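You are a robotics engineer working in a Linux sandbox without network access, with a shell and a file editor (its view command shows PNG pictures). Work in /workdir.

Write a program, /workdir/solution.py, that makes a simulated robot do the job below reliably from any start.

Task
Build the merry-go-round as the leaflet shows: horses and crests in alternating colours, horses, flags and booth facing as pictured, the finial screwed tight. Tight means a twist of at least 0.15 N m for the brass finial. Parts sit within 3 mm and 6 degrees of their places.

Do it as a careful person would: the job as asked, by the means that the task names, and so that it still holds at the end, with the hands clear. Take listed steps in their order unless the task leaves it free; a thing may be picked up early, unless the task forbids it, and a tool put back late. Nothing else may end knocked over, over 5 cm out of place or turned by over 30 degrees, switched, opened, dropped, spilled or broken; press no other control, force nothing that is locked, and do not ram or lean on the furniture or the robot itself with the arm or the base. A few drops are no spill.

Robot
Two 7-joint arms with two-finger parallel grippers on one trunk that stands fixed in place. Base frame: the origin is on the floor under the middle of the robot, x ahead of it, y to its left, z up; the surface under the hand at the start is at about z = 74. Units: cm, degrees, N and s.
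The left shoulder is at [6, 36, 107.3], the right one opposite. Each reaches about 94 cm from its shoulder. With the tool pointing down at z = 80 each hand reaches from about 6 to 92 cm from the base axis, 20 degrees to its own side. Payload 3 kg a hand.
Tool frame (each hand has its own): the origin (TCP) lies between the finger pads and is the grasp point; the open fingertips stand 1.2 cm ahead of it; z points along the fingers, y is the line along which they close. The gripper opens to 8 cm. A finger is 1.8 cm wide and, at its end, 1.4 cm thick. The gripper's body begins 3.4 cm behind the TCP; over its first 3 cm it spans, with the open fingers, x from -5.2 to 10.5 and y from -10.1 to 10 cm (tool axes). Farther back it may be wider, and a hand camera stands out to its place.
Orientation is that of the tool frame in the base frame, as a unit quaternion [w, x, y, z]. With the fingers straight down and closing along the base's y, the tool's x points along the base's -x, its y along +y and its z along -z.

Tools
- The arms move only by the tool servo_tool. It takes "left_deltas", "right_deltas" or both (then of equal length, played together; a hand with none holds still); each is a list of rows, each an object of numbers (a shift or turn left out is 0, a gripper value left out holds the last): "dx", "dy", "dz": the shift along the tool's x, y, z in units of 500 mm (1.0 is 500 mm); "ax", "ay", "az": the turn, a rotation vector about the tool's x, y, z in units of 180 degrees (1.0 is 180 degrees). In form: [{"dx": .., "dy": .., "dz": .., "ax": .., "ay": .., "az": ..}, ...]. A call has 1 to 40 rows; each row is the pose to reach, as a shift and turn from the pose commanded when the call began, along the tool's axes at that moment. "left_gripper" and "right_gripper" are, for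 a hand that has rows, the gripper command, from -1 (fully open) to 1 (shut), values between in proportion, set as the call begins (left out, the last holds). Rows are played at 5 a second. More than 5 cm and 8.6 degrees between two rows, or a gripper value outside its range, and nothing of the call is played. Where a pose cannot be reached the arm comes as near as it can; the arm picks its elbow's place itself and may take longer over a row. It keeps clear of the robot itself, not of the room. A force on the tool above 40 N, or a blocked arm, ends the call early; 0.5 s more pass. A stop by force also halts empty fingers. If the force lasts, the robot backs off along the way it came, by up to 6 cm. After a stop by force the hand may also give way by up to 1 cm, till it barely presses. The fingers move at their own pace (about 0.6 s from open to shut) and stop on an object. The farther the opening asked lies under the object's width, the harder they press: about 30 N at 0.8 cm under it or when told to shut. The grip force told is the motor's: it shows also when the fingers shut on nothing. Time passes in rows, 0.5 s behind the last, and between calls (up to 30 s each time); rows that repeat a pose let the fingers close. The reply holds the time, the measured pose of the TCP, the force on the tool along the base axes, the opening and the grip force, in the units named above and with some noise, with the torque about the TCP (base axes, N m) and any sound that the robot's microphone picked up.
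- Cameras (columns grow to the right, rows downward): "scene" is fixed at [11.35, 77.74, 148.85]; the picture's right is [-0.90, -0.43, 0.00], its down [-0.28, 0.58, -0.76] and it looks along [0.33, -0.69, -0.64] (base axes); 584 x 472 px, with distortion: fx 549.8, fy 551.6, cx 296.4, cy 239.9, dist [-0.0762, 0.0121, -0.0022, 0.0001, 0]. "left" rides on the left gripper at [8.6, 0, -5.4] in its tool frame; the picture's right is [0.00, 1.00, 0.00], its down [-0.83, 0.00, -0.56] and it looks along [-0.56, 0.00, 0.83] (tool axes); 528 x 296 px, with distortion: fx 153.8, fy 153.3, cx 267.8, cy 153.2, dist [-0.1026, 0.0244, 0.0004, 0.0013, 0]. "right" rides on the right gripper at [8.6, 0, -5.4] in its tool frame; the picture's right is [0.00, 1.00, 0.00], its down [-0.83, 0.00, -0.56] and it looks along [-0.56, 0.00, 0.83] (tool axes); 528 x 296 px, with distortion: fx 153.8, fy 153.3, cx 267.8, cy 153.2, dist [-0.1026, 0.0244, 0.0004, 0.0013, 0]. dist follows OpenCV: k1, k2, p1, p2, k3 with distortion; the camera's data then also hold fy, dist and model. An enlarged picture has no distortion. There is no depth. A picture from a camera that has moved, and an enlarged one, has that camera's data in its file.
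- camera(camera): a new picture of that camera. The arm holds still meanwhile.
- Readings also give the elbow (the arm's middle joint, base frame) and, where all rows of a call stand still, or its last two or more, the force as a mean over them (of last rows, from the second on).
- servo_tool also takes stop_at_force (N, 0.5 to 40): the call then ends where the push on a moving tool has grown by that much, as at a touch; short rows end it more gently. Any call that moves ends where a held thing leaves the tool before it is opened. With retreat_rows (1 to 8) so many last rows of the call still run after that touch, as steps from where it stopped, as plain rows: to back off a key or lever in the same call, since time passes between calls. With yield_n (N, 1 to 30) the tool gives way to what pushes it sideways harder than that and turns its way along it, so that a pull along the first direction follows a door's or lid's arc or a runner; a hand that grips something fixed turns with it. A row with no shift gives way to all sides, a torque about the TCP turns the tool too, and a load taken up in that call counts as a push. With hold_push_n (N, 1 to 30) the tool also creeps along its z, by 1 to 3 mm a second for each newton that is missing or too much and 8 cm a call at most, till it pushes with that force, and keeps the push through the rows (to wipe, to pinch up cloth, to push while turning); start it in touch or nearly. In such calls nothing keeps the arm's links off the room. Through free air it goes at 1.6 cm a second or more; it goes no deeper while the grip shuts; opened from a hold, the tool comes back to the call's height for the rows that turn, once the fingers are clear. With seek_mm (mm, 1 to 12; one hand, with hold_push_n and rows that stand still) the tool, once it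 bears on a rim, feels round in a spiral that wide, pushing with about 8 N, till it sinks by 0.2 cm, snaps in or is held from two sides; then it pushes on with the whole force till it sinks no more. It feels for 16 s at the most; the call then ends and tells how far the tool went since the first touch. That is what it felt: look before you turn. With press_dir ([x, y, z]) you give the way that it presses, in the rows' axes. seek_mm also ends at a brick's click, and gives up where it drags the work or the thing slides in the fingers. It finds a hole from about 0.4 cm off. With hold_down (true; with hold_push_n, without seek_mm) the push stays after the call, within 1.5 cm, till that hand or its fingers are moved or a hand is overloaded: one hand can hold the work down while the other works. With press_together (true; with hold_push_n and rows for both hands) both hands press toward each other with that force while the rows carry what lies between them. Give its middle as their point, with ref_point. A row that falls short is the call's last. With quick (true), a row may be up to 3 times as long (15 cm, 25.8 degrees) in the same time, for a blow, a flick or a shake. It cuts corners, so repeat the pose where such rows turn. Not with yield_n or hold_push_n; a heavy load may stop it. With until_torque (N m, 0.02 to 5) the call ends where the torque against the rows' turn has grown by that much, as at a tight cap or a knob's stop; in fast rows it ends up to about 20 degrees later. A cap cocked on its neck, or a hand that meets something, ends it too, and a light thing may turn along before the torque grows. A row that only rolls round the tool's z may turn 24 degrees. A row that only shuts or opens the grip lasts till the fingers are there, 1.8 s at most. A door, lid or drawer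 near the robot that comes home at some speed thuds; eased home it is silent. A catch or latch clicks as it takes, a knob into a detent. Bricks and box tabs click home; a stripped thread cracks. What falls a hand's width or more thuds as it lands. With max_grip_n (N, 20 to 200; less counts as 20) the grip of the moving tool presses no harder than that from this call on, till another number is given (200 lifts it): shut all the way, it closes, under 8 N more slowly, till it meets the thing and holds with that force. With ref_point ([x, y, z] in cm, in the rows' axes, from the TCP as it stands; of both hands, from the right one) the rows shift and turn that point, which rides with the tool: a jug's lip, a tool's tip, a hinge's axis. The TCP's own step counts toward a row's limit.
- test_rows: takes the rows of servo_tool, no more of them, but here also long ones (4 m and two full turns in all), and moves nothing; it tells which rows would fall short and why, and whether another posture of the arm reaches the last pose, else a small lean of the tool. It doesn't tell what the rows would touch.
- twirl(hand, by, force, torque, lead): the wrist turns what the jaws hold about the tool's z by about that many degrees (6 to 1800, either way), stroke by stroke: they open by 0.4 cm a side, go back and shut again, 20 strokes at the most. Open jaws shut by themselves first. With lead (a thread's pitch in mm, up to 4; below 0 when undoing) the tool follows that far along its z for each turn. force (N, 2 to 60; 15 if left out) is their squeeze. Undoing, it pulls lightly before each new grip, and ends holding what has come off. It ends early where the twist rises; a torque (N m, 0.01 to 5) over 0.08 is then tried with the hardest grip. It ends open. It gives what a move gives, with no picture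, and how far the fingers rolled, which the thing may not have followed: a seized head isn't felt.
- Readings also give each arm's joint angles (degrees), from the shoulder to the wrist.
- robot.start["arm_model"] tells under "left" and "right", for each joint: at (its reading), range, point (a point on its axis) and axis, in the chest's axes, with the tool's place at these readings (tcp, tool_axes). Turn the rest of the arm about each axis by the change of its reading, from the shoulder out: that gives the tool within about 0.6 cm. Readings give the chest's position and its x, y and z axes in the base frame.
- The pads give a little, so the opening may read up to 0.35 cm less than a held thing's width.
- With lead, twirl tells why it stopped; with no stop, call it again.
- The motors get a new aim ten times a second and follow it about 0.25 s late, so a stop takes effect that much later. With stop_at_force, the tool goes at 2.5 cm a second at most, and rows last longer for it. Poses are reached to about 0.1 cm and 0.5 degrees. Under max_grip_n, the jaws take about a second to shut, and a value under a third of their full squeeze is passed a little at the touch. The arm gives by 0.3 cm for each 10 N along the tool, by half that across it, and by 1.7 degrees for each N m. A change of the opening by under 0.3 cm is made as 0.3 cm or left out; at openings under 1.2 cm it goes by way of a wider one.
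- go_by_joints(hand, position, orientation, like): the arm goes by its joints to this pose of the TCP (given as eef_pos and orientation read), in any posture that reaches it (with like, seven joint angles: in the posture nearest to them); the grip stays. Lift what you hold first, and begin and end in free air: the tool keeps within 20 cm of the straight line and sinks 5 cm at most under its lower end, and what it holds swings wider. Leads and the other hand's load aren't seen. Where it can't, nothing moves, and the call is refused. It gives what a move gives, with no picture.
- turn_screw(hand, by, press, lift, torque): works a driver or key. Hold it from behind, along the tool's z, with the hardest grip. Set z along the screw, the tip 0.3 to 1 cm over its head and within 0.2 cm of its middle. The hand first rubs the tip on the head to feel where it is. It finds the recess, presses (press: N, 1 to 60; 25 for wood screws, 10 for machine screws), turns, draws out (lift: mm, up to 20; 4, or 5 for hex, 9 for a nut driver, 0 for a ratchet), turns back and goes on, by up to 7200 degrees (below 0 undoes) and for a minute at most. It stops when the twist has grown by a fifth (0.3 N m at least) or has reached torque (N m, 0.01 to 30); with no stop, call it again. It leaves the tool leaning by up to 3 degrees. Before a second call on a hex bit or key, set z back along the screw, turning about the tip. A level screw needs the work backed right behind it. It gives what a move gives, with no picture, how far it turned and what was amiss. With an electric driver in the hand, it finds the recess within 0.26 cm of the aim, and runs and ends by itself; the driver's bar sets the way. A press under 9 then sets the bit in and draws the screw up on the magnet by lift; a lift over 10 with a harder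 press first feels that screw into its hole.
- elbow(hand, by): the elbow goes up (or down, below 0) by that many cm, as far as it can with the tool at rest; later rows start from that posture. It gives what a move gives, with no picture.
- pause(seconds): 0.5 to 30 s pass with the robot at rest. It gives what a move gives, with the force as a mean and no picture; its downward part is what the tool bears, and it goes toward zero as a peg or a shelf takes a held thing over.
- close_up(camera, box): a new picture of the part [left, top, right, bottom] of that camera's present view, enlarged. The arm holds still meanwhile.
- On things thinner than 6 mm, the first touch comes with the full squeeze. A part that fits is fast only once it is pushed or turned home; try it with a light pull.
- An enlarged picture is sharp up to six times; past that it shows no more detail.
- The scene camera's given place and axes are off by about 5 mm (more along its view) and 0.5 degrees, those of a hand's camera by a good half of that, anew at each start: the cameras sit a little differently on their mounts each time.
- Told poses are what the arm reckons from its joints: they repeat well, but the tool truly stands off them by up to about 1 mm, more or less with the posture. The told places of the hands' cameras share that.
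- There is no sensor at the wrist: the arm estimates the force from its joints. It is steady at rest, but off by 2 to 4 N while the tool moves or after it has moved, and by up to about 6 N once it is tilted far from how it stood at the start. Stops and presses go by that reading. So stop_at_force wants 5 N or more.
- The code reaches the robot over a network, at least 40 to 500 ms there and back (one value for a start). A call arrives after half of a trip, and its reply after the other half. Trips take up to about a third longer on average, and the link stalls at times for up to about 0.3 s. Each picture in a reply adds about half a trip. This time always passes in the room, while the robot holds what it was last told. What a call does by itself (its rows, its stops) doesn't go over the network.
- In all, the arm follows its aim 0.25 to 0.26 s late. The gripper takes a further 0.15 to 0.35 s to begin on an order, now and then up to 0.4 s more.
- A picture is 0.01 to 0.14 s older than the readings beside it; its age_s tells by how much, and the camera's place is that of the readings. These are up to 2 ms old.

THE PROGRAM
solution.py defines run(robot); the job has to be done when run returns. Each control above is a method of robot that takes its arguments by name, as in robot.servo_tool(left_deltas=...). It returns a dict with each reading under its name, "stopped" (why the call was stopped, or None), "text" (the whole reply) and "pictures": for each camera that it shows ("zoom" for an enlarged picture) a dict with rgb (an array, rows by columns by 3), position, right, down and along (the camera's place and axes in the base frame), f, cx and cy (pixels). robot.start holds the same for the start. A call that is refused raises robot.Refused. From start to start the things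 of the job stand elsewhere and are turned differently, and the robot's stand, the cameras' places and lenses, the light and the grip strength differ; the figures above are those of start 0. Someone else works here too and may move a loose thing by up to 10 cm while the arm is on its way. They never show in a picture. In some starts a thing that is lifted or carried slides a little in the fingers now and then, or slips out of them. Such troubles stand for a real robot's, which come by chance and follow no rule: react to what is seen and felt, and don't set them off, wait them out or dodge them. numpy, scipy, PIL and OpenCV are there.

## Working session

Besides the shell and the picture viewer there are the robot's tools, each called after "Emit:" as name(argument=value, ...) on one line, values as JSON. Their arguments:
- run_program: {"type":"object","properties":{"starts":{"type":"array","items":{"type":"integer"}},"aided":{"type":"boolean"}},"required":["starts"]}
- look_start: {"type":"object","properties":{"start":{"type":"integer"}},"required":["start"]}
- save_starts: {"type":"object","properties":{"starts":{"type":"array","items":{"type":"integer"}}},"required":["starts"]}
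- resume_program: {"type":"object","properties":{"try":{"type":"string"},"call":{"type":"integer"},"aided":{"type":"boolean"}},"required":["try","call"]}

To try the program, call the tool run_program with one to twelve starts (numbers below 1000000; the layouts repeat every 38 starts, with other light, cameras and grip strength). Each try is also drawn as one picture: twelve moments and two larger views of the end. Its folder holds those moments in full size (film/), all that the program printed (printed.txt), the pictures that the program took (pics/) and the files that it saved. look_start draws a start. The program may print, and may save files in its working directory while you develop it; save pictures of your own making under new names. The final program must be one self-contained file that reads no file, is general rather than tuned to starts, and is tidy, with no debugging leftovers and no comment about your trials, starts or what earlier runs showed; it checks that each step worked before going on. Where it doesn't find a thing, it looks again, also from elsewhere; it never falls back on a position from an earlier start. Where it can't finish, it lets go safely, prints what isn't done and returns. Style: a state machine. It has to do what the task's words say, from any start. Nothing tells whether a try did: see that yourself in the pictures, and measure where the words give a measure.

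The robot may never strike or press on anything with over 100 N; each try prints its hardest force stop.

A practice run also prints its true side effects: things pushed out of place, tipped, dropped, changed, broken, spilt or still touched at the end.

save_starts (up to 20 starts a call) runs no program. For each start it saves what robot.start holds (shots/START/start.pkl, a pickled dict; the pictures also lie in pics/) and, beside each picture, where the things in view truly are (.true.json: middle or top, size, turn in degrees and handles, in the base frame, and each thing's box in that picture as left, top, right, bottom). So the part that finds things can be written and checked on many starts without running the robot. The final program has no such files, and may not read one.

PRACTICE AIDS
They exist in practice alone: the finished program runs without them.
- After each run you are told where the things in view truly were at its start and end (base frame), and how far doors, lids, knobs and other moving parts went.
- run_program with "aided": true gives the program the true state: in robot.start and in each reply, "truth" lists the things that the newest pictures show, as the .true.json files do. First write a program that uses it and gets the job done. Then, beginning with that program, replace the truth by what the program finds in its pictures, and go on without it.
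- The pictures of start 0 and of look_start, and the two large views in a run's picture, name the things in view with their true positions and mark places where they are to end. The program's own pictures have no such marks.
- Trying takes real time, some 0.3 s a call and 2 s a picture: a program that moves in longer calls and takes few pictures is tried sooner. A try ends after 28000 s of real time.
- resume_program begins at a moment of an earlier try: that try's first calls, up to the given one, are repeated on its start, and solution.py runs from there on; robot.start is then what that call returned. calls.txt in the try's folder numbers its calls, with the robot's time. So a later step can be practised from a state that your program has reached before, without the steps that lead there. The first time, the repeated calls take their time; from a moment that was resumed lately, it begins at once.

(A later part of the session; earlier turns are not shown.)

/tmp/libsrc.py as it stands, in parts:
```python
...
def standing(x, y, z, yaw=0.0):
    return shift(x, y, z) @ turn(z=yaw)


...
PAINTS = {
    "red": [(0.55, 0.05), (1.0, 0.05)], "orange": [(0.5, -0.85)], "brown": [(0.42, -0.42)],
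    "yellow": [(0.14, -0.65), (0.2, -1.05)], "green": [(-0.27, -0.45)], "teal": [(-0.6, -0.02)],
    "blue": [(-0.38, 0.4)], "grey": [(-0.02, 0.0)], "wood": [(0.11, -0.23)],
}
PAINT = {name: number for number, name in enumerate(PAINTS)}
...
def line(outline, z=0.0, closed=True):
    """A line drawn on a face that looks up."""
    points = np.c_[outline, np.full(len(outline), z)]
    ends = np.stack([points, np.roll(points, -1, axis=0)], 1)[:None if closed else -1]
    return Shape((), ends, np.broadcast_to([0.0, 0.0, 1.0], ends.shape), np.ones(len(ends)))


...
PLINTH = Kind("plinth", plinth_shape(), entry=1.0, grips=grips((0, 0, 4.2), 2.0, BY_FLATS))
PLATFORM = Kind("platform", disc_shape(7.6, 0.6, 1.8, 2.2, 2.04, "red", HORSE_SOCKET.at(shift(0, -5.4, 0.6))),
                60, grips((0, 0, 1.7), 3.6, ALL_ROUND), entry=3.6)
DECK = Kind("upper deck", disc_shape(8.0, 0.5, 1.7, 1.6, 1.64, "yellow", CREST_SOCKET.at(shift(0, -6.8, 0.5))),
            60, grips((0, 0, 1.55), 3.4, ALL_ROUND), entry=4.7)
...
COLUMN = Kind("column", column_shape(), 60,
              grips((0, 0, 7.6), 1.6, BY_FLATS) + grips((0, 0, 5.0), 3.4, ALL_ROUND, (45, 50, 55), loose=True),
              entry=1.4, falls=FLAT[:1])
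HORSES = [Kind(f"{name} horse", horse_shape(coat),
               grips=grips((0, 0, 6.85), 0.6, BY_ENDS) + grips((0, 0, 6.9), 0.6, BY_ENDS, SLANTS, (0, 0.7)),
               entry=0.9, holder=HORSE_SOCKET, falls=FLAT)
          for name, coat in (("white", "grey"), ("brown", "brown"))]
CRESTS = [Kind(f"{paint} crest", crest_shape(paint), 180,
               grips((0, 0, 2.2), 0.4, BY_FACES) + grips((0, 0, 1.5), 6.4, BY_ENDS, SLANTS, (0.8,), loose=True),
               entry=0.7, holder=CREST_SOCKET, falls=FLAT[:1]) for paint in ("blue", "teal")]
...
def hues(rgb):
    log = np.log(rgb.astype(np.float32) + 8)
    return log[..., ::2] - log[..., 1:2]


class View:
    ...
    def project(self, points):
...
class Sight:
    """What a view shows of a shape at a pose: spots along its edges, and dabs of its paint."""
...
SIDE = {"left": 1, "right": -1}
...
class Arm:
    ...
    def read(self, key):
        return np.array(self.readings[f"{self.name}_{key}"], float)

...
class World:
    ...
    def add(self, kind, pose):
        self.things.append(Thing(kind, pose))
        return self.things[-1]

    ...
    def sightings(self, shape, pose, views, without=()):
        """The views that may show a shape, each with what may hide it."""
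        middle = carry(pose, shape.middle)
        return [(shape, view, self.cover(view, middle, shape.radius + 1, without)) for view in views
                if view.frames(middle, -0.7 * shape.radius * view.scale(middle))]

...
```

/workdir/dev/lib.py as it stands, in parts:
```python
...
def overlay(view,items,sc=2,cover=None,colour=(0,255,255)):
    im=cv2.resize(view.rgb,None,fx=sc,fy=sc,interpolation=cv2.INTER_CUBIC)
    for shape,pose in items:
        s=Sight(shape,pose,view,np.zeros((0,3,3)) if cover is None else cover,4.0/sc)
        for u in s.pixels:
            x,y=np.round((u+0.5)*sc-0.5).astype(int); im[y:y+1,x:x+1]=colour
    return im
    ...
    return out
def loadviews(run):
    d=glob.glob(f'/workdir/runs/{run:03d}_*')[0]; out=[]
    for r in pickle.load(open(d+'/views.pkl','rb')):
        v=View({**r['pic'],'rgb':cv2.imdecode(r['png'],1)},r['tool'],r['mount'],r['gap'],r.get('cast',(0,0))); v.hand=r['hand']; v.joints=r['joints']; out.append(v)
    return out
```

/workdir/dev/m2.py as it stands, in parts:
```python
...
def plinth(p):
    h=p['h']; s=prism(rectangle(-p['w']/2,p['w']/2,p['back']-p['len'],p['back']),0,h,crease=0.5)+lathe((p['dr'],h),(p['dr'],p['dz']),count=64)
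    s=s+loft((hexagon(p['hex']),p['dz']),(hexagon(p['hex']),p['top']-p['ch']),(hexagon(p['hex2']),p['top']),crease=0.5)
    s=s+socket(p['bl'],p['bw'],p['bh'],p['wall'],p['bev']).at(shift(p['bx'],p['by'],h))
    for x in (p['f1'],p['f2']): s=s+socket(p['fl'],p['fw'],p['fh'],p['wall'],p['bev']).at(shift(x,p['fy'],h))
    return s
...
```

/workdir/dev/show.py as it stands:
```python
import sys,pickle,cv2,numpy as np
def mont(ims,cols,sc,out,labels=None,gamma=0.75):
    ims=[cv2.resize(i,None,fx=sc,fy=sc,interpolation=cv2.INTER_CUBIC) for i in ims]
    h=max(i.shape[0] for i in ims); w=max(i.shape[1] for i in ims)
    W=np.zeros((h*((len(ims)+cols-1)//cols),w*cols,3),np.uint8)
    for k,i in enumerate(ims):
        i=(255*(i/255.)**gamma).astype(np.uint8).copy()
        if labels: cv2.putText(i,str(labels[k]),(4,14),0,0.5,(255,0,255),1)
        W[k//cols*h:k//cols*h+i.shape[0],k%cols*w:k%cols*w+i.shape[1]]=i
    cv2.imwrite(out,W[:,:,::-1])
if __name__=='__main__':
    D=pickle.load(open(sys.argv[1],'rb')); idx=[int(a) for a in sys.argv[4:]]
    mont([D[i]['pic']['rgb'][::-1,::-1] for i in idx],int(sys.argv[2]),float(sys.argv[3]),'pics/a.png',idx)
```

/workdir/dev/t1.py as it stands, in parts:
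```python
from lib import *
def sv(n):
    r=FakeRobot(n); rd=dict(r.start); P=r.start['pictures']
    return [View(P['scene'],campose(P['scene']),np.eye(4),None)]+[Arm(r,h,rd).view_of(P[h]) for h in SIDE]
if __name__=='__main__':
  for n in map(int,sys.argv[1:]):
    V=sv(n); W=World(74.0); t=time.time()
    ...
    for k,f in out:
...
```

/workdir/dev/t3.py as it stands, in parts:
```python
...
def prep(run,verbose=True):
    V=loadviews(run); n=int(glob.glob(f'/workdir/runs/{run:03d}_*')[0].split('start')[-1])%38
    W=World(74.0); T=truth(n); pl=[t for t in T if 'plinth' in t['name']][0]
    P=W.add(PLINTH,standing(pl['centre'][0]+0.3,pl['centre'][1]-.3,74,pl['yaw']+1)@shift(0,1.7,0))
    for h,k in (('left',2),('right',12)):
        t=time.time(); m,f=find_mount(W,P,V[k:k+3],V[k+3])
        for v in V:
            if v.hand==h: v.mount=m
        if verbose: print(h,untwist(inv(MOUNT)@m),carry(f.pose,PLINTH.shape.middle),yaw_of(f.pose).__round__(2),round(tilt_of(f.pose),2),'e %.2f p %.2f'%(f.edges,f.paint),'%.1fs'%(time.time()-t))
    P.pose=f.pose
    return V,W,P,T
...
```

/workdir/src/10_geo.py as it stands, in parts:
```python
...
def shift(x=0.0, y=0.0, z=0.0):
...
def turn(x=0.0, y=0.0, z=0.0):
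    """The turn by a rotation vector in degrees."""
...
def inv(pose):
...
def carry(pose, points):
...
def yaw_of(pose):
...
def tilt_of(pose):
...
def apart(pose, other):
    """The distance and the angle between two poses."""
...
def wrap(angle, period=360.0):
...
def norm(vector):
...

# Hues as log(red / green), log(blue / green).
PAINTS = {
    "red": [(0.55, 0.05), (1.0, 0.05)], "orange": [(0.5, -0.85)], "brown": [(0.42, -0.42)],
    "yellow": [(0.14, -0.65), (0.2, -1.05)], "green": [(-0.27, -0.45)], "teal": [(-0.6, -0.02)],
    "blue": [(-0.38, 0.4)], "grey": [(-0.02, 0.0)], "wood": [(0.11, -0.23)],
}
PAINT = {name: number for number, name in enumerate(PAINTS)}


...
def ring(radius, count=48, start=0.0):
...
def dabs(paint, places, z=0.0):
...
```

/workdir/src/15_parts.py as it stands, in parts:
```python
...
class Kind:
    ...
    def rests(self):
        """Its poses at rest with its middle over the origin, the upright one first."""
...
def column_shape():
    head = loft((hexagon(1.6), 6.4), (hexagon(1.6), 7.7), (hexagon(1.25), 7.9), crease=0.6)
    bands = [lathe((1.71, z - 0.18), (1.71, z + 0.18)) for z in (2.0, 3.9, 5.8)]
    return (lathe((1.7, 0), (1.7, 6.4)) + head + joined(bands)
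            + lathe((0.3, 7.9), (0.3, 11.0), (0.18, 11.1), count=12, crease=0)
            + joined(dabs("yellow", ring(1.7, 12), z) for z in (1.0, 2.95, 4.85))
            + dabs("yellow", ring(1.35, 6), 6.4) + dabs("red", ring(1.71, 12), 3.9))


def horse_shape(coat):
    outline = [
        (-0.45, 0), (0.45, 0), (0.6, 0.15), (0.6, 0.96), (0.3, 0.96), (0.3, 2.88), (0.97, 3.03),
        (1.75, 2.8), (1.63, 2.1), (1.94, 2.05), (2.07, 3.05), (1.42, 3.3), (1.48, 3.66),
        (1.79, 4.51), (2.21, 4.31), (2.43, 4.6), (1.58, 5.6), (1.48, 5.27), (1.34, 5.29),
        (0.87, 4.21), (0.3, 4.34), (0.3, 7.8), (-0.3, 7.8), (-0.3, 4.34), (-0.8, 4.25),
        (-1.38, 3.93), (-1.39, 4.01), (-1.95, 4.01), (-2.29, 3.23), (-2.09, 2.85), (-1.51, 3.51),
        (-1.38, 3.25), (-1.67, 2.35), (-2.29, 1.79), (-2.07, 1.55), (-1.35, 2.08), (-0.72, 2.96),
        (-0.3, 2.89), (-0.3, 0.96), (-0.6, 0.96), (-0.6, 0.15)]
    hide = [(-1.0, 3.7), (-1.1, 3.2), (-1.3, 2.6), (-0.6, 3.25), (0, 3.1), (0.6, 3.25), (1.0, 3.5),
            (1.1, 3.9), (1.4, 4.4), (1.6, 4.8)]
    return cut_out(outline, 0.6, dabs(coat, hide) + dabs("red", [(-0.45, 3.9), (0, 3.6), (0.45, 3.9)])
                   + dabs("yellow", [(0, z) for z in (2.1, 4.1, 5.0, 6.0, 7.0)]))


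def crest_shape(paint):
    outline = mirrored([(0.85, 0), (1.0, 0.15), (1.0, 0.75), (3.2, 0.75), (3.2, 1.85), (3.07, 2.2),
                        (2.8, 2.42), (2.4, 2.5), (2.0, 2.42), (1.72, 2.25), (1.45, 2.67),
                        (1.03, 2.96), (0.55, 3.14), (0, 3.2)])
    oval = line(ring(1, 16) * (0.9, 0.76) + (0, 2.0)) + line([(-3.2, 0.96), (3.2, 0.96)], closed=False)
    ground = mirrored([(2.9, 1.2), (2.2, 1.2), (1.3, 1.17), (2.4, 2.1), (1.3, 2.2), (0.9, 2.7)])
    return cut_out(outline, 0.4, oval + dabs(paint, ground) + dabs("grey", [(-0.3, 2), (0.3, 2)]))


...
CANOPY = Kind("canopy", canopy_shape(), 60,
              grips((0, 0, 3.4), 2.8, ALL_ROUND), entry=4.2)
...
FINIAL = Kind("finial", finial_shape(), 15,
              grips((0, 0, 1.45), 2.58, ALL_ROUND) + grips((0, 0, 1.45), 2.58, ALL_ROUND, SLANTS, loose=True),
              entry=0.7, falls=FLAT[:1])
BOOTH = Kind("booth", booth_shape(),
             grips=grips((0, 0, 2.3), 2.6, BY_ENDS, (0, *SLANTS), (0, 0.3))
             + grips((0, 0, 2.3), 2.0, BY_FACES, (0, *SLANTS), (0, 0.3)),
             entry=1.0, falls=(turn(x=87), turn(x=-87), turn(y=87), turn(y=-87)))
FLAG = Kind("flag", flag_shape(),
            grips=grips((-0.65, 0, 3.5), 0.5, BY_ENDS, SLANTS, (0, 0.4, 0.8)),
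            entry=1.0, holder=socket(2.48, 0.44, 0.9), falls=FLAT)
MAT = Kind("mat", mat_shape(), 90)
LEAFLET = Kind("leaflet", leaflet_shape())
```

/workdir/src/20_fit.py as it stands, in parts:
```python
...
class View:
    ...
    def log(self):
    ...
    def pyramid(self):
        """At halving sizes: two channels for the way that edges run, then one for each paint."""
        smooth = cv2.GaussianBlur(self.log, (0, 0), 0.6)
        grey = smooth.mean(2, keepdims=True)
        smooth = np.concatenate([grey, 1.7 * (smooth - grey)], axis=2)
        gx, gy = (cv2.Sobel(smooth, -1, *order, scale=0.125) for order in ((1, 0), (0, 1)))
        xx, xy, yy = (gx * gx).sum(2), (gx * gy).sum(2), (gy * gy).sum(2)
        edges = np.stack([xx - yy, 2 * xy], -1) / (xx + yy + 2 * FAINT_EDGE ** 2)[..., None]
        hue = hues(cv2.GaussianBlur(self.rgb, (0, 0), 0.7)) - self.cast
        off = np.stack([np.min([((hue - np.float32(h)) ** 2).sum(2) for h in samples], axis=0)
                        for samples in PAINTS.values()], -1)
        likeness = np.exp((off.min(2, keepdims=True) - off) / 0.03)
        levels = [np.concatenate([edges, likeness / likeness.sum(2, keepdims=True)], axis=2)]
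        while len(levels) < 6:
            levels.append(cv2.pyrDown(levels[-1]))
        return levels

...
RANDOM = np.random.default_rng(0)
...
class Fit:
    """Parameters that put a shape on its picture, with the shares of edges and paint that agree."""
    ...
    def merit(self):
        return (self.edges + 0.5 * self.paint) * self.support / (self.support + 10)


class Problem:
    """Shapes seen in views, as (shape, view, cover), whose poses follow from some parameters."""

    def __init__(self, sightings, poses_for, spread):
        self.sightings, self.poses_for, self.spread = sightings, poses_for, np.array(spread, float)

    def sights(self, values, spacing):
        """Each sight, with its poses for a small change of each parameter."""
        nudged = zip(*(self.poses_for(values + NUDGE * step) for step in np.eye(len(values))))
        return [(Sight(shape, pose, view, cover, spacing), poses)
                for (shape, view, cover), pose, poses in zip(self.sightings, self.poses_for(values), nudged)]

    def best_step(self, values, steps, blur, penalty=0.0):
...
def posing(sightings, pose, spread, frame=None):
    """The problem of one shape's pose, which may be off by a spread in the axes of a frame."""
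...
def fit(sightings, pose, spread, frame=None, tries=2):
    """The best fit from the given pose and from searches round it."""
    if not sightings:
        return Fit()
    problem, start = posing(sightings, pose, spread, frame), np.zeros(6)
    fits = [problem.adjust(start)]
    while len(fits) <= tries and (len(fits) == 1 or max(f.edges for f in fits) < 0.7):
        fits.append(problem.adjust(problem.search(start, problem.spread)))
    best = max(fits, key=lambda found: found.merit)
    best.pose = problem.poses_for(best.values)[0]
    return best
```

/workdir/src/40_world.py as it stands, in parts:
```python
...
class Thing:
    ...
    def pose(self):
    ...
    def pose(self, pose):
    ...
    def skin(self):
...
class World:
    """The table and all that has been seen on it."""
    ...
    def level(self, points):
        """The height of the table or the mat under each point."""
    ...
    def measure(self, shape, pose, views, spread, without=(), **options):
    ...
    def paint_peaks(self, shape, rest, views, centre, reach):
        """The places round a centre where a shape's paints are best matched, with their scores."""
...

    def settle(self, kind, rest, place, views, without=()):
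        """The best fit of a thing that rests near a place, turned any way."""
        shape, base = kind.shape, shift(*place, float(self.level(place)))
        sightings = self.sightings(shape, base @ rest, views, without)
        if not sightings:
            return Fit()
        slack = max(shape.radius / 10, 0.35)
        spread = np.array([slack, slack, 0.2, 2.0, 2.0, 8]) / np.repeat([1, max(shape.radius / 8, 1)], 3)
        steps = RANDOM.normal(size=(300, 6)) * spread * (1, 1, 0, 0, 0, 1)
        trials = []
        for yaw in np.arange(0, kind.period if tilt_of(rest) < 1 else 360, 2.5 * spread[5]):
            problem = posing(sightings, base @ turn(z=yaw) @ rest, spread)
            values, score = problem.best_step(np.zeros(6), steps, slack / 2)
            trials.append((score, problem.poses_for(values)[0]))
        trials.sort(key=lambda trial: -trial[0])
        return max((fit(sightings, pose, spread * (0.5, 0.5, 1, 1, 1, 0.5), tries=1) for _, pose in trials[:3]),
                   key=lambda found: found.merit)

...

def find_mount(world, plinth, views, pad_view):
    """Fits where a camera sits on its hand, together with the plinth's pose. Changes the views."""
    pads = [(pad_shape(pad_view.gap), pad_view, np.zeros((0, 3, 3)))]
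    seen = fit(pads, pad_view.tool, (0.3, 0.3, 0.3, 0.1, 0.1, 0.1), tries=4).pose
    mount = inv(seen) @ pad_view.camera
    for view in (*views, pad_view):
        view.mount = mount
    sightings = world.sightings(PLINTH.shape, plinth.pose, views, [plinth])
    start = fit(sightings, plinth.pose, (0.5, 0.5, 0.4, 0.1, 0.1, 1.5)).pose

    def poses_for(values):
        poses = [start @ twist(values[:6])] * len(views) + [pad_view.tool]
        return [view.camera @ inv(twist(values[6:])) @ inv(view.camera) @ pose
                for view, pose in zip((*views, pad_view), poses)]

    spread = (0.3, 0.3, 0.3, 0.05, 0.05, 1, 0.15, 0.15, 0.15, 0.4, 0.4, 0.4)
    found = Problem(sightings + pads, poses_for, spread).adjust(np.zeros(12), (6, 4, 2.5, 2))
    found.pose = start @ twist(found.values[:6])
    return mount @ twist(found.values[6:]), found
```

```bash
cd /workdir/dev && python - <<'E'
s=open('lib.py').read()
s=s.replace("""    d=glob.glob(f'/workdir/runs/{run:03d}_*')[0]; out=[]""","""    d=rundir(run); out=[]""").replace("def loadviews(run):","def rundir(run):\n    return glob.glob(f'/workdir/runs/{run[0]:03d}_start{run[1]}')[0] if isinstance(run,tuple) else glob.glob(f'/workdir/runs/{run:03d}_*')[0]\ndef loadviews(run):")
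open('lib.py','w').write(s)
s=open('t3.py').read()
s=s.replace("int(glob.glob(f'/workdir/runs/{run:03d}_*')[0].split('start')[-1])%38","int(rundir(run).split('start')[-1])%38")
open('t3.py','w').write(s)
E
cat > t4.py <<'E'
from t3 import *
RUNS=[(9,1)]+[(11,s) for s in (0,6,11,13,15,17,18,20,24,35)]
KN={'round platform':[PLATFORM],'carousel horse':HORSES,'centre column':[COLUMN],'upper deck':[DECK],'painted crest':CRESTS}
if __name__=='__main__':
  names=list(PAINTS); OUT={}
  for run in RUNS:
    V,W,P,T=prep(run)
    for t in T:
        if t['name'] in KN:
            k=KN[t['name']][0]; W.add(k,standing(*t['centre'][:2],t['foot_top_z'][0] if t['tilt']==0 else 74.7,t['yaw']))
    for h in SIDE:
        vs=[v for v in V[2:] if v.hand==h and not v.dist.any()]
        for th in W.things:
            acc={}
            for sh,v,c in W.sightings(th.kind.shape,th.pose,vs,[th]):
                s=Sight(sh,th.pose,v,c); px=v.project(s.dabs).round().astype(int)
                rgb=cv2.GaussianBlur(v.rgb,(0,0),0.7)[px[:,1],px[:,0]]
                for p,c in zip(s.paints,rgb): acc.setdefault(names[p],[]).append(c)
            for p,c in acc.items():
                if len(c)>5: OUT.setdefault((run[1],h),[]).append((th.kind.name,p,np.array(c)))
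  pickle.dump(OUT,open('../data/hues.pkl','wb'))
E
python t4.py; python - <<'E'
from lib import *
O=pickle.load(open('../data/hues.pkl','rb'))
cols=[('plinth','green'),('plinth','wood'),('platform','red'),('platform','wood'),('upper deck','wood'),('upper deck','yellow'),('column','yellow'),('white horse','red'),('white horse','yellow')]
print(cols)
for key,L in O.items():
    s=''
    for c in cols:
        a=[x for k,p,x in L if (k,p)==c]
        if a: a=np.concatenate(a); h=np.median(hues(a),0); s+=' | %5.2f %5.2f %3d'%(h[0],h[1],np.median(a[:,1]))
        else: s+=' |                '
    print('%2d %s'%(key[0],key[1][0]),s)
E
```

```text
left [-0.24  0.03 -0.04 -0.03  0.11 -0.04] [63.87 -2.06 76.88] -92.82 0.07 e 0.85 p 0.95 0.7s
right [ 0.05 -0.14  0.61 -0.1   0.1  -0.02] [63.88 -2.06 76.87] -92.8 0.04 e 0.75 p 0.97 0.7s
left [ 0.13  0.15 -0.01  0.26 -0.14  0.01] [48.77 -7.67 76.84] 78.6 0.02 e 0.78 p 0.96 0.7s
right [-0.15 -0.24 -0.34  0.13 -0.06 -0.04] [48.84 -7.72 76.83] 78.54 0.04 e 0.85 p 0.94 0.6s
left [-0.03 -0.1   0.21  0.11  0.05  0.04] [58.32 -0.96 76.82] -164.07 0.09 e 0.82 p 0.97 0.6s
right [ 0.16 -0.22  0.35  0.04  0.17  0.16] [58.25 -1.03 76.83] -164.04 0.06 e 0.82 p 0.96 0.6s
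left [-0.25 -0.21 -0.36  0.3   0.09 -0.05] [67.99 -1.74 76.86] -85.93 0.08 e 0.83 p 0.97 0.6s
right [-0.07 -0.06 -0.66  0.12  0.03  0.1 ] [68.08 -1.75 76.93] -85.75 0.06 e 0.87 p 0.97 0.6s
left [-0.   -0.43  0.34  0.04 -0.23  0.17] [60.1   7.18 76.84] 10.76 0.06 e 0.86 p 0.94 0.5s
right [ 0.14  0.15  0.04 -0.07 -0.07 -0.19] [60.15  7.18 76.88] 10.64 0.07 e 0.86 p 0.95 0.5s
left [ 0.08 -0.14  0.89  0.35 -0.37  0.07] [58.13  0.3  76.88] 102.66 0.03 e 0.84 p 0.95 0.6s
right [ 0.09 -0.02 -0.21 -0.18  0.2  -0.07] [58.09  0.33 76.88] 102.21 0.01 e 0.74 p 0.96 0.7s
left [-0.03  0.15 -0.49  0.13 -0.08 -0.08] [56.39  8.41 76.86] -136.96 0.05 e 0.81 p 0.87 0.6s
right [ 0.18  0.25 -0.56  0.36 -0.08  0.08] [56.34  8.43 76.87] -136.99 0.04 e 0.84 p 0.95 0.5s
left [-0.01 -0.25 -0.03  0.18 -0.05  0.03] [64.27 12.46 76.84] 96.72 0.06 e 0.74 p 0.85 0.5s
right [-0.17 -0.29 -0.67 -0.12 -0.11 -0.07] [64.5  12.45 76.98] 96.6 0.04 e 0.87 p 0.91 0.6s
left [-0.16  0.06  0.52  0.11 -0.15  0.13] [74.11  6.19 76.86] 171.18 0.07 e 0.78 p 0.97 0.5s
right [-0.19 -0.1  -0.67  0.04  0.05  0.02] [74.12  6.24 76.87] 171.05 0.03 e 0.83 p 0.97 0.5s
left [-0.01 -0.07  0.17  0.1   0.07  0.02] [63.41 -4.77 76.87] 118.87 0.01 e 0.78 p 0.96 0.5s
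right [ 0.16  0.27  0.2  -0.02  0.08 -0.15] [63.4  -4.79 76.85] 118.44 0.02 e 0.82 p 0.96 0.5s
left [ 0.02 -0.36 -0.18  0.37  0.04  0.09] [47.22 -6.6  76.84] -108.17 0.04 e 0.83 p 0.97 0.6s
right [ 0.05 -0.21 -0.4  -0.19 -0.15 -0.16] [47.26 -6.59 76.87] -108.1 0.03 e 0.82 p 0.96 0.5s
[('plinth', 'green'), ('plinth', 'wood'), ('platform', 'red'), ('platform', 'wood'), ('upper deck', 'wood'), ('upper deck', 'yellow'), ('column', 'yellow'), ('white horse', 'red'), ('white horse', 'yellow')]
 1 l  | -0.31 -0.40 148 |  0.09 -0.20 155 |  0.85 -0.01  65 |  0.10 -0.20 166 |  0.00 -0.03 254 |  0.09 -0.68 228 |  0.18 -0.91 127 |  0.40 -0.27  66 |  0.20 -0.60  88
 1 r  | -0.28 -0.43 145 |  0.12 -0.22 152 |                 |  0.13 -0.25 173 |  0.04 -0.09 212 |  0.17 -0.74 177 |  0.22 -0.67  99 |  0.52 -0.22  60 |  0.22 -0.60 102
 0 l  | -0.25 -0.46 120 |  0.16 -0.28 120 |  0.88 -0.14  52 |  0.16 -0.28 145 |  0.07 -0.14 183 |  0.23 -0.99 147 |  0.25 -1.01  89 |  0.29 -0.34  64 |  0.25 -0.63  69
 0 r  | -0.23 -0.49 124 |  0.19 -0.30 133 |                 |                 |  0.10 -0.16 193 |  0.24 -0.92 153 |  0.27 -0.79  81 |  0.59 -0.24  53 |  0.26 -0.58  90
 6 l  | -0.27 -0.47 133 |  0.15 -0.28 136 |  0.91 -0.11  55 |  0.16 -0.29 151 |  0.05 -0.15 216 |                 |                 |  0.34 -0.36  66 |  0.25 -0.69  81
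 6 r  | -0.26 -0.46 131 |  0.15 -0.25 148 |                 |                 |  0.06 -0.13 212 |  0.20 -0.90 174 |  0.25 -0.68 102 |                 |                
11 l  | -0.28 -0.47 135 |  0.14 -0.27 147 |  0.92 -0.08  42 |  0.15 -0.28 128 |  0.04 -0.12 244 |                 |  0.21 -0.70  78 |  0.36 -0.36  57 |  0.24 -0.62  77
11 r  | -0.30 -0.46 132 |  0.12 -0.26 149 |  0.91 -0.11  40 |  0.14 -0.27 161 |  0.03 -0.13 202 |  0.19 -0.92 158 |  0.22 -0.76  94 |  0.27 -0.03  95 |  0.21 -0.40 112
13 l  | -0.23 -0.48 149 |  0.18 -0.29 157 |  0.94 -0.08  61 |  0.19 -0.28 156 |  0.06 -0.13 234 |  0.21 -0.95 200 |                 |  0.45 -0.34  53 |  0.29 -0.68  86
13 r  | -0.22 -0.47 169 |  0.18 -0.29 159 |                 |  0.19 -0.27 179 |  0.06 -0.15 239 |  0.23 -0.94 194 |  0.26 -0.73 121 |                 |                
15 l  | -0.24 -0.46 117 |  0.18 -0.28 114 |  0.95 -0.07  49 |  0.18 -0.28 133 |  0.08 -0.15 191 |  0.28 -1.03 106 |                 |  0.43 -0.21  52 |  0.29 -0.82  66
15 r  | -0.26 -0.48 149 |  0.15 -0.29 157 |  0.96 -0.16  44 |  0.15 -0.29 186 |  0.06 -0.17 220 |  0.20 -0.80 178 |  0.24 -0.82  92 |                 |  0.20 -0.33 115
17 l  | -0.19 -0.53 143 |  0.22 -0.33 145 |  0.95 -0.18  66 |  0.23 -0.35 169 |  0.11 -0.19 223 |  0.25 -1.07 182 |  0.30 -1.06 105 |  0.43 -0.41  63 |  0.31 -0.73  82
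17 r  | -0.24 -0.51 131 |  0.16 -0.31 143 |                 |                 |  0.06 -0.17 211 |  0.21 -0.92 179 |  0.25 -0.89  83 |  0.26 -0.20  72 |  0.28 -0.55  75
18 l  | -0.17 -0.53 150 |  0.23 -0.36 146 |  0.88 -0.23  69 |  0.22 -0.34 175 |  0.00 -0.14 255 |  0.17 -0.80 184 |                 |  0.36 -0.42  81 |  0.31 -0.67  89
18 r  | -0.20 -0.51 169 |  0.18 -0.31 178 |                 |                 |  0.06 -0.17 225 |  0.19 -0.84 182 |  0.28 -0.90 101 |                 |  0.17 -0.18 142
20 l  | -0.28 -0.46 153 |  0.13 -0.26 155 |  0.85 -0.10  55 |  0.14 -0.27 157 |  0.00 -0.08 255 |  0.10 -0.83 229 |                 |  0.33 -0.31  70 |  0.24 -0.63  89
20 r  | -0.28 -0.44 149 |  0.12 -0.25 163 |                 |  0.13 -0.24 190 |  0.04 -0.12 203 |  0.19 -0.86 165 |  0.21 -0.68 109 |  0.31 -0.15  98 |  0.23 -0.65  84
24 l  | -0.31 -0.41 125 |  0.11 -0.22 125 |  0.86 -0.03  56 |  0.12 -0.23 151 |  0.02 -0.10 206 |  0.19 -0.94 139 |  0.19 -0.94  95 |  0.25 -0.20  64 |  0.20 -0.57  69
24 r  | -0.31 -0.42 120 |  0.10 -0.23 130 |                 |                 |  0.02 -0.11 181 |  0.17 -0.87 149 |  0.19 -0.78  75 |  0.11 -0.01  95 |  0.16 -0.27  89
35 l  | -0.27 -0.49 141 |  0.13 -0.30 139 |  0.87 -0.11  65 |  0.14 -0.29 162 |                 |  0.26 -1.04 117 |  0.22 -0.99 101 |  0.34 -0.40  58 |  0.23 -0.67  72
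35 r  | -0.26 -0.48 156 |  0.13 -0.29 174 |                 |                 |  0.04 -0.16 242 |  0.17 -0.84 189 |  0.23 -0.87  95 |  0.29 -0.19  97 |  0.22 -0.60 110
```

```bash
cd /workdir/dev && cat > t5.py <<'E'
from t4 import *
names=list(PAINTS); OUT={}
for run in RUNS:
    V,W,P,T=prep(run,False)
    for t in T:
        if t['name'] in KN:
            k=KN[t['name']][0]; W.add(k,standing(*t['centre'][:2],t['foot_top_z'][0] if t['tilt']==0 else 74.7,t['yaw']))
    for h in SIDE:
        vs=[v for v in V[2:] if v.hand==h and not v.dist.any()]
        g=[]
        for v in vs[:3]:
            s=Sight(PLINTH.shape,P.pose,v,np.zeros((0,3,3))); px=v.project(s.dabs).round().astype(int)
            g.append(hues(v.rgb[px[:,1],px[:,0]])-np.where((s.paints==PAINT['green'])[:,None],(-0.26,-0.47),(0.145,-0.275)))
        cast=np.median(np.concatenate(g),0)
        for n,th in enumerate(W.things):
            acc={}
            for sh,v,c in W.sightings(th.kind.shape,th.pose,vs[4:],[th]):
                s=Sight(sh,th.pose,v,c); px=v.project(s.dabs).round().astype(int)
                rgb=cv2.GaussianBlur(v.rgb,(0,0),0.7)[px[:,1],px[:,0]]
                for p,c in zip(s.paints,hues(rgb)-cast): OUT.setdefault((th.kind.name,names[p]),[]).append(c)
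        for v in vs[5:6]: OUT.setdefault(('all','px'),[]).extend(hues(cv2.GaussianBlur(v.rgb,(0,0),0.7))[::9,::9].reshape(-1,2)-cast)
ims=[];L=[]
for k,a in OUT.items():
    im=np.full((300,300,3),255,np.uint8); f=lambda h:(int(130+h[0]*130),int(110-h[1]*130))
    for t in np.arange(-1.5,1.6,0.5): cv2.line(im,f((t,-2)),f((t,2)),(200,200,200) if t else (120,120,120)); cv2.line(im,f((-2,t)),f((2,t)),(200,200,200) if t else (120,120,120))
    for h in a: cv2.circle(im,f(h),1 if len(a)<3000 else 0,(0,0,0),-1)
    ims.append(im); L.append(' '.join(k))
mont(ims,5,1,'../pics/a.png',L,gamma=1)
E
python t5.py
```

```text
(no output)
```

View /workdir/pics/a.png

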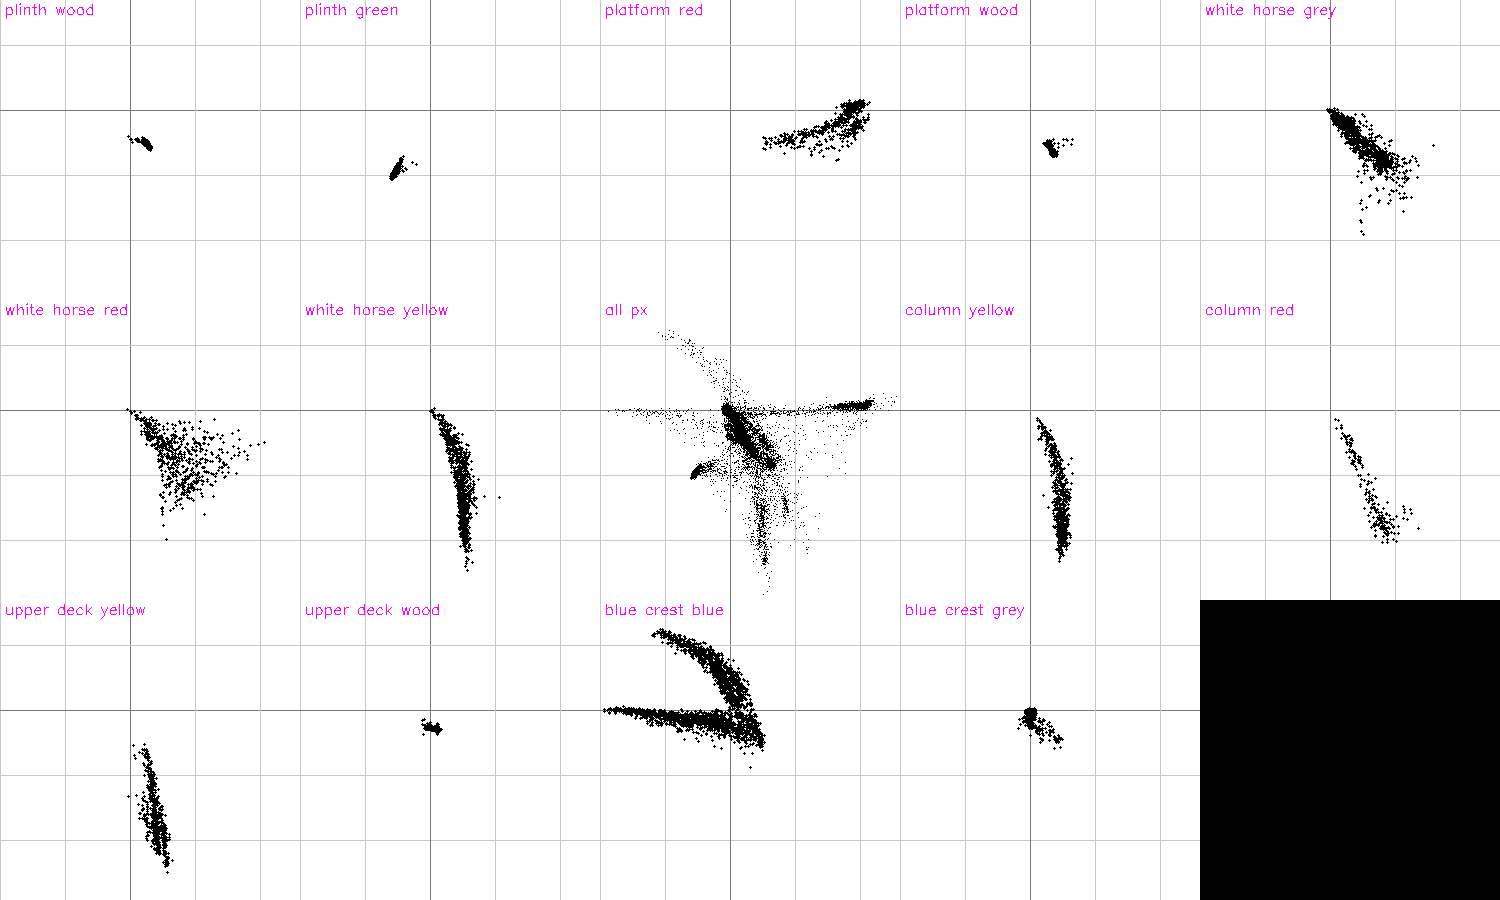

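```bash
cd /workdir && python - <<'E'
s=open('src/10_geo.py').read()
i=s.index('PAINTS = {'); j=s.index('PAINT = {name')
s=s[:i]+'''PAINTS = {
    "red": [(0.45, 0.0), (0.62, -0.2), (0.75, 0.0), (1.0, 0.0)], "orange": [(0.45, -0.72), (0.55, -1.0)],
    "yellow": [(0.17, -0.58), (0.23, -0.8), (0.24, -1.05)], "green": [(-0.26, -0.47)],
    "teal": [(-0.25, -0.06), (-0.55, -0.02), (-0.85, 0.0)], "blue": [(-0.08, 0.22), (-0.25, 0.42), (-0.5, 0.58)],
    "brown": [(0.4, -0.42)], "wood": [(0.145, -0.275), (0.08, -0.16)], "grey": [(0.0, -0.02)],
}
'''+s[j:]
s=s.replace("# Hues as log(red / green), log(blue / green).","# Hues as log(red / green), log(blue / green); thin or blurred patches look paler.")
open('src/10_geo.py','w').write(s)
s=open('src/20_fit.py').read()
s=s.replace("- off) / 0.03)","- off) / 0.02)")
open('src/20_fit.py','w').write(s)
s=open('src/15_parts.py').read()
s=s.replace(' + dabs("red", ring(1.71, 12), 3.9))',')')
s=s.replace('''dabs(coat, hide) + dabs("red", [(-0.45, 3.9), (0, 3.6), (0.45, 3.9)])
                   + dabs("yellow", [(0, z) for z in (2.1, 4.1, 5.0, 6.0, 7.0)]))''','''dabs(coat, hide) + dabs("yellow", [(0, z) for z in (2.1, 5.0, 5.7, 6.4, 7.1)]))''')
s=s.replace('''dabs(paint, ground) + dabs("grey", [(-0.3, 2), (0.3, 2)]))''','''dabs(paint, ground))''')
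open('src/15_parts.py','w').write(s)
s=open('src/40_world.py').read()
i=s.index('    def settle('); j=s.index('def find_mount')
s=s[:i]+'''    def settle(self, kind, rest, place, views):
        """The best fit of a thing that rests near a place, turned any way."""
        shape, base = kind.shape, shift(*place, float(self.level(place)))
        sightings = self.sightings(shape, base @ rest, views)
        if not sightings:
            return Fit()
        slack = max(shape.radius / 10, 0.35)
        spread = np.array([slack, slack, 0.2, 2.0, 2.0, 8]) / np.repeat([1, max(shape.radius / 8, 1)], 3)
        steps = RANDOM.normal(size=(300, 6)) * spread * (1, 1, 0, 0, 0, 1)
        trials = []
        for yaw in np.arange(0, kind.period if tilt_of(rest) < 1 else 360, 2.5 * spread[5]):
            problem = posing(sightings, base @ turn(z=yaw) @ rest, spread)
            values, score = problem.best_step(np.zeros(6), steps, slack / 2)
            trials.append((score, problem.poses_for(values)[0]))
        trials.sort(key=lambda trial: -trial[0])
        spread *= 0.5, 0.5, 1, 1, 1, 0.5
        found = best(fit(sightings, pose, spread, tries=1) for _, pose in trials[:3])
        middle = shift(*carry(found.pose, shape.middle))
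        return best([found, fit(sightings, middle @ turn(z=180) @ inv(middle) @ found.pose, spread, tries=1)])

    def recognise(self, kinds, pose, views, without=()):
        """Which of several kinds of one form has the paint that is seen at a pose."""
        return max(kinds, key=lambda kind: self.measure(kind.shape, pose, views, [0.01] * 6, without, tries=0).paint)

    def is_taken(self, place):
        return any(np.linalg.norm(thing.skin[:, :2] - place[:2], axis=1).min() < 0.6
                   for thing in self.things if thing.kind not in (MAT, LEAFLET))

    def gather(self, kinds, views, centre, reach, count=1):
        """Adds so many things of one form from round a centre, as far as they are seen."""
        added, doubtful = [], []

        def add(found):
            if len(added) < count and not self.is_taken(carry(found.pose, kinds[0].shape.middle)):
                added.append(self.add(self.recognise(kinds, found.pose, views), found.pose))

        for rest in kinds[0].rests():
            peaks = [(score, place, kind) for kind in kinds if len(added) < count
                     for score, place in self.paint_peaks(kind.shape, rest, views, centre, reach)]
            peaks.sort(key=lambda peak: -peak[0])
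            free = (peak for peak in peaks if len(added) < count and not self.is_taken(peak[1]))
            for _, place, kind in islice(free, 2 * (count - len(added)) + 2):
                found = self.settle(kind, rest, place, views)
                if found.is_sure:
                    add(found)
                elif found.is_fair:
                    doubtful.append(found)
        for found in sorted(doubtful, key=lambda found: -found.merit):
            add(found)
        return added


def find_cast(views, plinth):
    """By how much a camera's hues are off, from the plinth's paints."""
    offsets, usual = [], np.array([samples[0] for samples in PAINTS.values()])
    for view in views:
        sight = Sight(PLINTH.shape, plinth.pose, view, np.zeros((0, 3, 3)))
        columns, rows = np.rint(view.project(sight.dabs)).astype(int).T
        offsets.extend(hues(view.rgb[rows, columns]) - usual[sight.paints])
    return np.median(offsets, axis=0)


'''+s[j:]
open('src/40_world.py','w').write(s)
s=open('src/20_fit.py').read()
s=s.replace('''self.support / (self.support + 10)
''','''self.support / (self.support + 10)

    @property
    def is_sure(self):
        return self.edges > 0.62 and self.merit > 0.9

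    @property
    def is_fair(self):
        return self.edges > 0.42 and self.merit > 0.62


def best(fits):
    return max(fits, key=lambda found: found.merit, default=Fit())
''')
s=s.replace('''    best = max(fits, key=lambda found: found.merit)
    best.pose = problem.poses_for(best.values)[0]
    return best
''','''    found = best(fits)
    found.pose = problem.poses_for(found.values)[0]
    return found
''')
open('src/20_fit.py','w').write(s)
E
cat > dev/t6.py <<'E'
from t4 import *
_settle=World.settle; LOG=[]
def settle(self,kind,rest,place,views):
    f=_settle(self,kind,rest,place,views); LOG.append((kind,f)); return f
World.settle=settle
def survey(run,verbose=False):
    V,W,P,T=prep(run,False); c=P.middle; t=time.time()
    for h,k in (('left',2),('right',12)):
        cast=find_cast(V[k:k+3],P)
        for v in V:
            if v.hand==h: v.cast=np.float32(cast); v.__dict__.pop('pyramid',None)
    f=W.measure(LEAFLET.shape,standing(c[0]+19,c[1],74,-90),[v for v in V[2:] if v.dist.any()],(3,5,0.2,0.3,0.3,7),tries=6); W.add(LEAFLET,f.pose)
    s='%2d leaf %.2f'%(run[1],f.edges)
    for side,vs,fams in ((1,V[6:12],([MAT],[PLATFORM],[CANOPY],HORSES)),(-1,V[16:22],([MAT],[DECK],[COLUMN],CRESTS,[FLAG],[BOOTH],[FINIAL]))):
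        centre=c+(-1,30*side,-2)
        for fam in fams:
            LOG.clear(); want={HORSES[0]:6,CRESTS[0]:6,FLAG:2}.get(fam[0],1)
            got=W.gather(fam,vs,centre,12 if fam[0] is MAT else 24,want)
            used=[f for k,f in LOG if any(f.pose is g.pose for g in got)]; rest=[f for k,f in LOG if f.pose is not None and not any(f is u for u in used) and not any(norm(carry(f.pose,k.shape.middle)-g.middle)<0.5 and apart(f.pose,g.pose)[1]<10 for g in got)]
            s+=' |%s%s'%(fam[0].name.split()[-1][:4],'' if len(got)==want else ' MISS%d'%(want-len(got)))
            if used: w=min(used,key=lambda f:f.merit); s+=' %.2f/%.2f'%(w.edges,w.paint)
            if rest: w=best(rest); s+='(%.2f/%.2f)'%(w.edges,w.paint)
            if len(fam)>1: s+=' %d'%sum(g.kind is fam[0] for g in got)
            for g in got:
                if tilt_of(g.pose)>20: s+=' LIES'
                if fam[0] in (PLATFORM,DECK,COLUMN,HORSES[0],CRESTS[0]):
                    d=min(T,key=lambda t:norm(g.middle-t['centre']))
                    if norm(g.middle-d['centre'])>0.35 or abs(wrap(yaw_of(g.pose)-d['yaw'],g.kind.period))>4: s+=' OFF%s%d'%((g.middle-d['centre']).round(1),wrap(yaw_of(g.pose)-d['yaw'],g.kind.period))
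            if verbose:
                for k,f in LOG: print(k.name,carry(f.pose,k.shape.middle),round(yaw_of(f.pose)),round(tilt_of(f.pose)),'%.2f %.2f'%(f.edges,f.paint))
    print(s,'%.0fs'%(time.time()-t))
    return V,W,P
if __name__=='__main__':
    ims=[]
    for run in RUNS:
        if len(sys.argv)>1 and str(run[1]) not in sys.argv[1:]: continue
        V,W,P=survey(run,len(sys.argv)==2)
        pickle.dump([(t.kind.name,t.pose) for t in W.things],open(f'../data/world{run[1]}.pkl','wb'))
        ims.append(overlay(V[16],[(t.kind.shape,t.pose) for t in W.things],1.2)[::-1,::-1])
    mont(ims,3,1,'../pics/a.png')
E
cd dev && python t6.py
```

```text
 1 leaf 0.93 |mat 0.65/0.65 |plat 0.82/0.95 |cano 0.97/0.85 |hors 0.88/0.17(0.26/0.50) 3 |mat 0.68/0.67 |deck 0.64/0.77(0.17/0.88) |colu 0.70/0.62 OFF[ 0.  0. -0.]6 |cres MISS1 0.74/0.31(0.49/0.04) 2 |flag 0.66/0.36(0.36/0.39) |boot MISS1(0.28/0.85) |fini 0.74/0.68(0.55/0.70) LIES 32s
 0 leaf 0.90 |mat 0.62/0.65 |plat 0.66/0.90 |cano 0.72/0.87 |hors 0.64/0.42(0.33/0.52) 3 OFF[-0.1  0.  -0. ]4 |mat 0.66/0.65 |deck 0.80/0.84(0.24/0.88) |colu 0.81/0.69 OFF[-0.  -0.  -0.1]7 |cres MISS2 0.86/0.58(0.43/0.36) 2 |flag MISS1 0.87/0.37(0.38/0.77) |boot MISS1(0.27/0.84) |fini 0.83/0.65(0.44/0.93) 43s
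 6 leaf 0.94 |mat 0.75/0.70 |plat 0.73/0.92 |cano 0.81/0.86 |hors 0.80/0.13(0.37/0.64) 3 |mat 0.65/0.64 |deck 0.76/0.83(0.22/0.88) |colu 0.80/0.66 |cres MISS1 0.82/0.40(0.44/0.42) 2 |flag MISS1 0.75/0.48(0.37/0.42) |boot MISS1(0.39/0.31) |fini 0.87/0.63(0.61/0.68) LIES 40s
11 leaf 0.92 |mat 0.69/0.61 |plat 0.82/0.93 |cano 0.98/0.88 |hors 0.84/0.36(0.42/0.47) 3 |mat 0.74/0.60 |deck 0.80/0.85 |colu 0.85/0.69 |cres MISS2 0.84/0.57(0.36/0.42) 2 |flag MISS1 0.86/0.40(0.34/0.27) |boot MISS1(0.21/0.88) |fini 0.89/0.68(0.60/0.75) LIES 34s
13 leaf 0.93 |mat 0.64/0.63 |plat 0.80/0.94 |cano 0.96/0.87 |hors 0.83/0.15(0.34/0.49) 3 |mat 0.79/0.65 |deck 0.83/0.80(0.24/0.85) |colu 0.82/0.75 OFF[ 0.   0.  -0.1]-17 |cres 0.52/0.73(0.43/0.21) 2 LIES OFF[ 1.   0.3 -1.5]-5 |flag MISS1 0.86/0.49(0.48/0.40) |boot 0.89/0.67(0.38/0.27) LIES |fini 0.90/0.59(0.62/0.64) LIES 34s
15 leaf 0.90 |mat 0.73/0.66 |plat 0.79/0.93 |cano 0.94/0.87 |hors 0.84/0.29 3 |mat 0.72/0.65 |deck 0.64/0.80 |colu 0.70/0.66 OFF[-0.   0.  -0.1]-12 |cres MISS1 0.73/0.33(0.47/0.11) 2 |flag 0.71/0.26(0.27/0.17) |boot 0.80/0.48(0.42/0.15) LIES |fini 0.82/0.65(0.58/0.65) LIES 25s
17 leaf 0.94 |mat 0.75/0.67 |plat 0.78/0.91 |cano 0.93/0.87 |hors 0.84/0.20(0.46/0.35) 3 |mat 0.69/0.65 |deck 0.80/0.82 |colu 0.87/0.73 OFF[ 0.   0.1 -0.1]29 |cres MISS1 0.81/0.38(0.38/0.37) 2 |flag 0.83/0.44 |boot 0.43/0.85(0.33/0.68) |fini 0.79/0.70(0.63/0.63) LIES 28s
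18 leaf 0.86 |mat 0.58/0.63 |plat 0.61/0.89(0.17/0.63) |cano 0.66/0.88 |hors 0.64/0.42(0.41/0.60) 4 |mat 0.71/0.65 |deck 0.80/0.77(0.26/0.90) |colu 0.87/0.78 OFF[ 0.1 -0.  -0.1]18 |cres MISS1 0.85/0.42(0.53/0.23) 2 |flag 0.85/0.39 |boot 0.76/0.29(0.48/0.68) LIES |fini 0.66/0.82(0.39/0.92) 33s
20 leaf 0.94 |mat 0.69/0.60 |plat 0.76/0.94 |cano 0.75/0.87 |hors 0.73/0.19(0.38/0.57) 3 |mat 0.73/0.60 |deck 0.78/0.82(0.19/0.84) |colu 0.77/0.65 OFF[-0.  0. -0.]-4 |cres MISS2 0.81/0.36(0.45/0.34) 2 |flag MISS2(0.38/0.50) |boot 0.77/0.80(0.37/0.18) |fini 0.80/0.58(0.33/0.87) 25s
24 leaf 0.93 |mat 0.75/0.66 |plat 0.71/0.91 |cano 0.79/0.85 |hors 0.78/0.15(0.33/0.41) 3 |mat 0.68/0.65 |deck 0.80/0.86(0.22/0.89) |colu 0.86/0.69 OFF[ 0.   0.  -0.1]7 |cres MISS1 0.84/0.49(0.47/0.48) 2 |flag 0.85/0.39(0.23/0.32) |boot 0.62/0.30(0.55/0.20) LIES |fini 0.94/0.65(0.57/0.71) LIES 37s
35 leaf 0.95 |mat 0.73/0.67 |plat 0.78/0.91 |cano 0.95/0.88 |hors 0.80/0.26(0.46/0.41) 3 |mat 0.70/0.66 |deck 0.76/0.80 |colu 0.85/0.71 OFF[-0.   0.  -0.1]-4 |cres MISS1 0.79/0.35(0.54/0.12) 2 |flag MISS1 0.80/0.48(0.37/0.47) |boot MISS1(0.32/0.71) |fini 0.78/0.65(0.39/0.91) 30s
```

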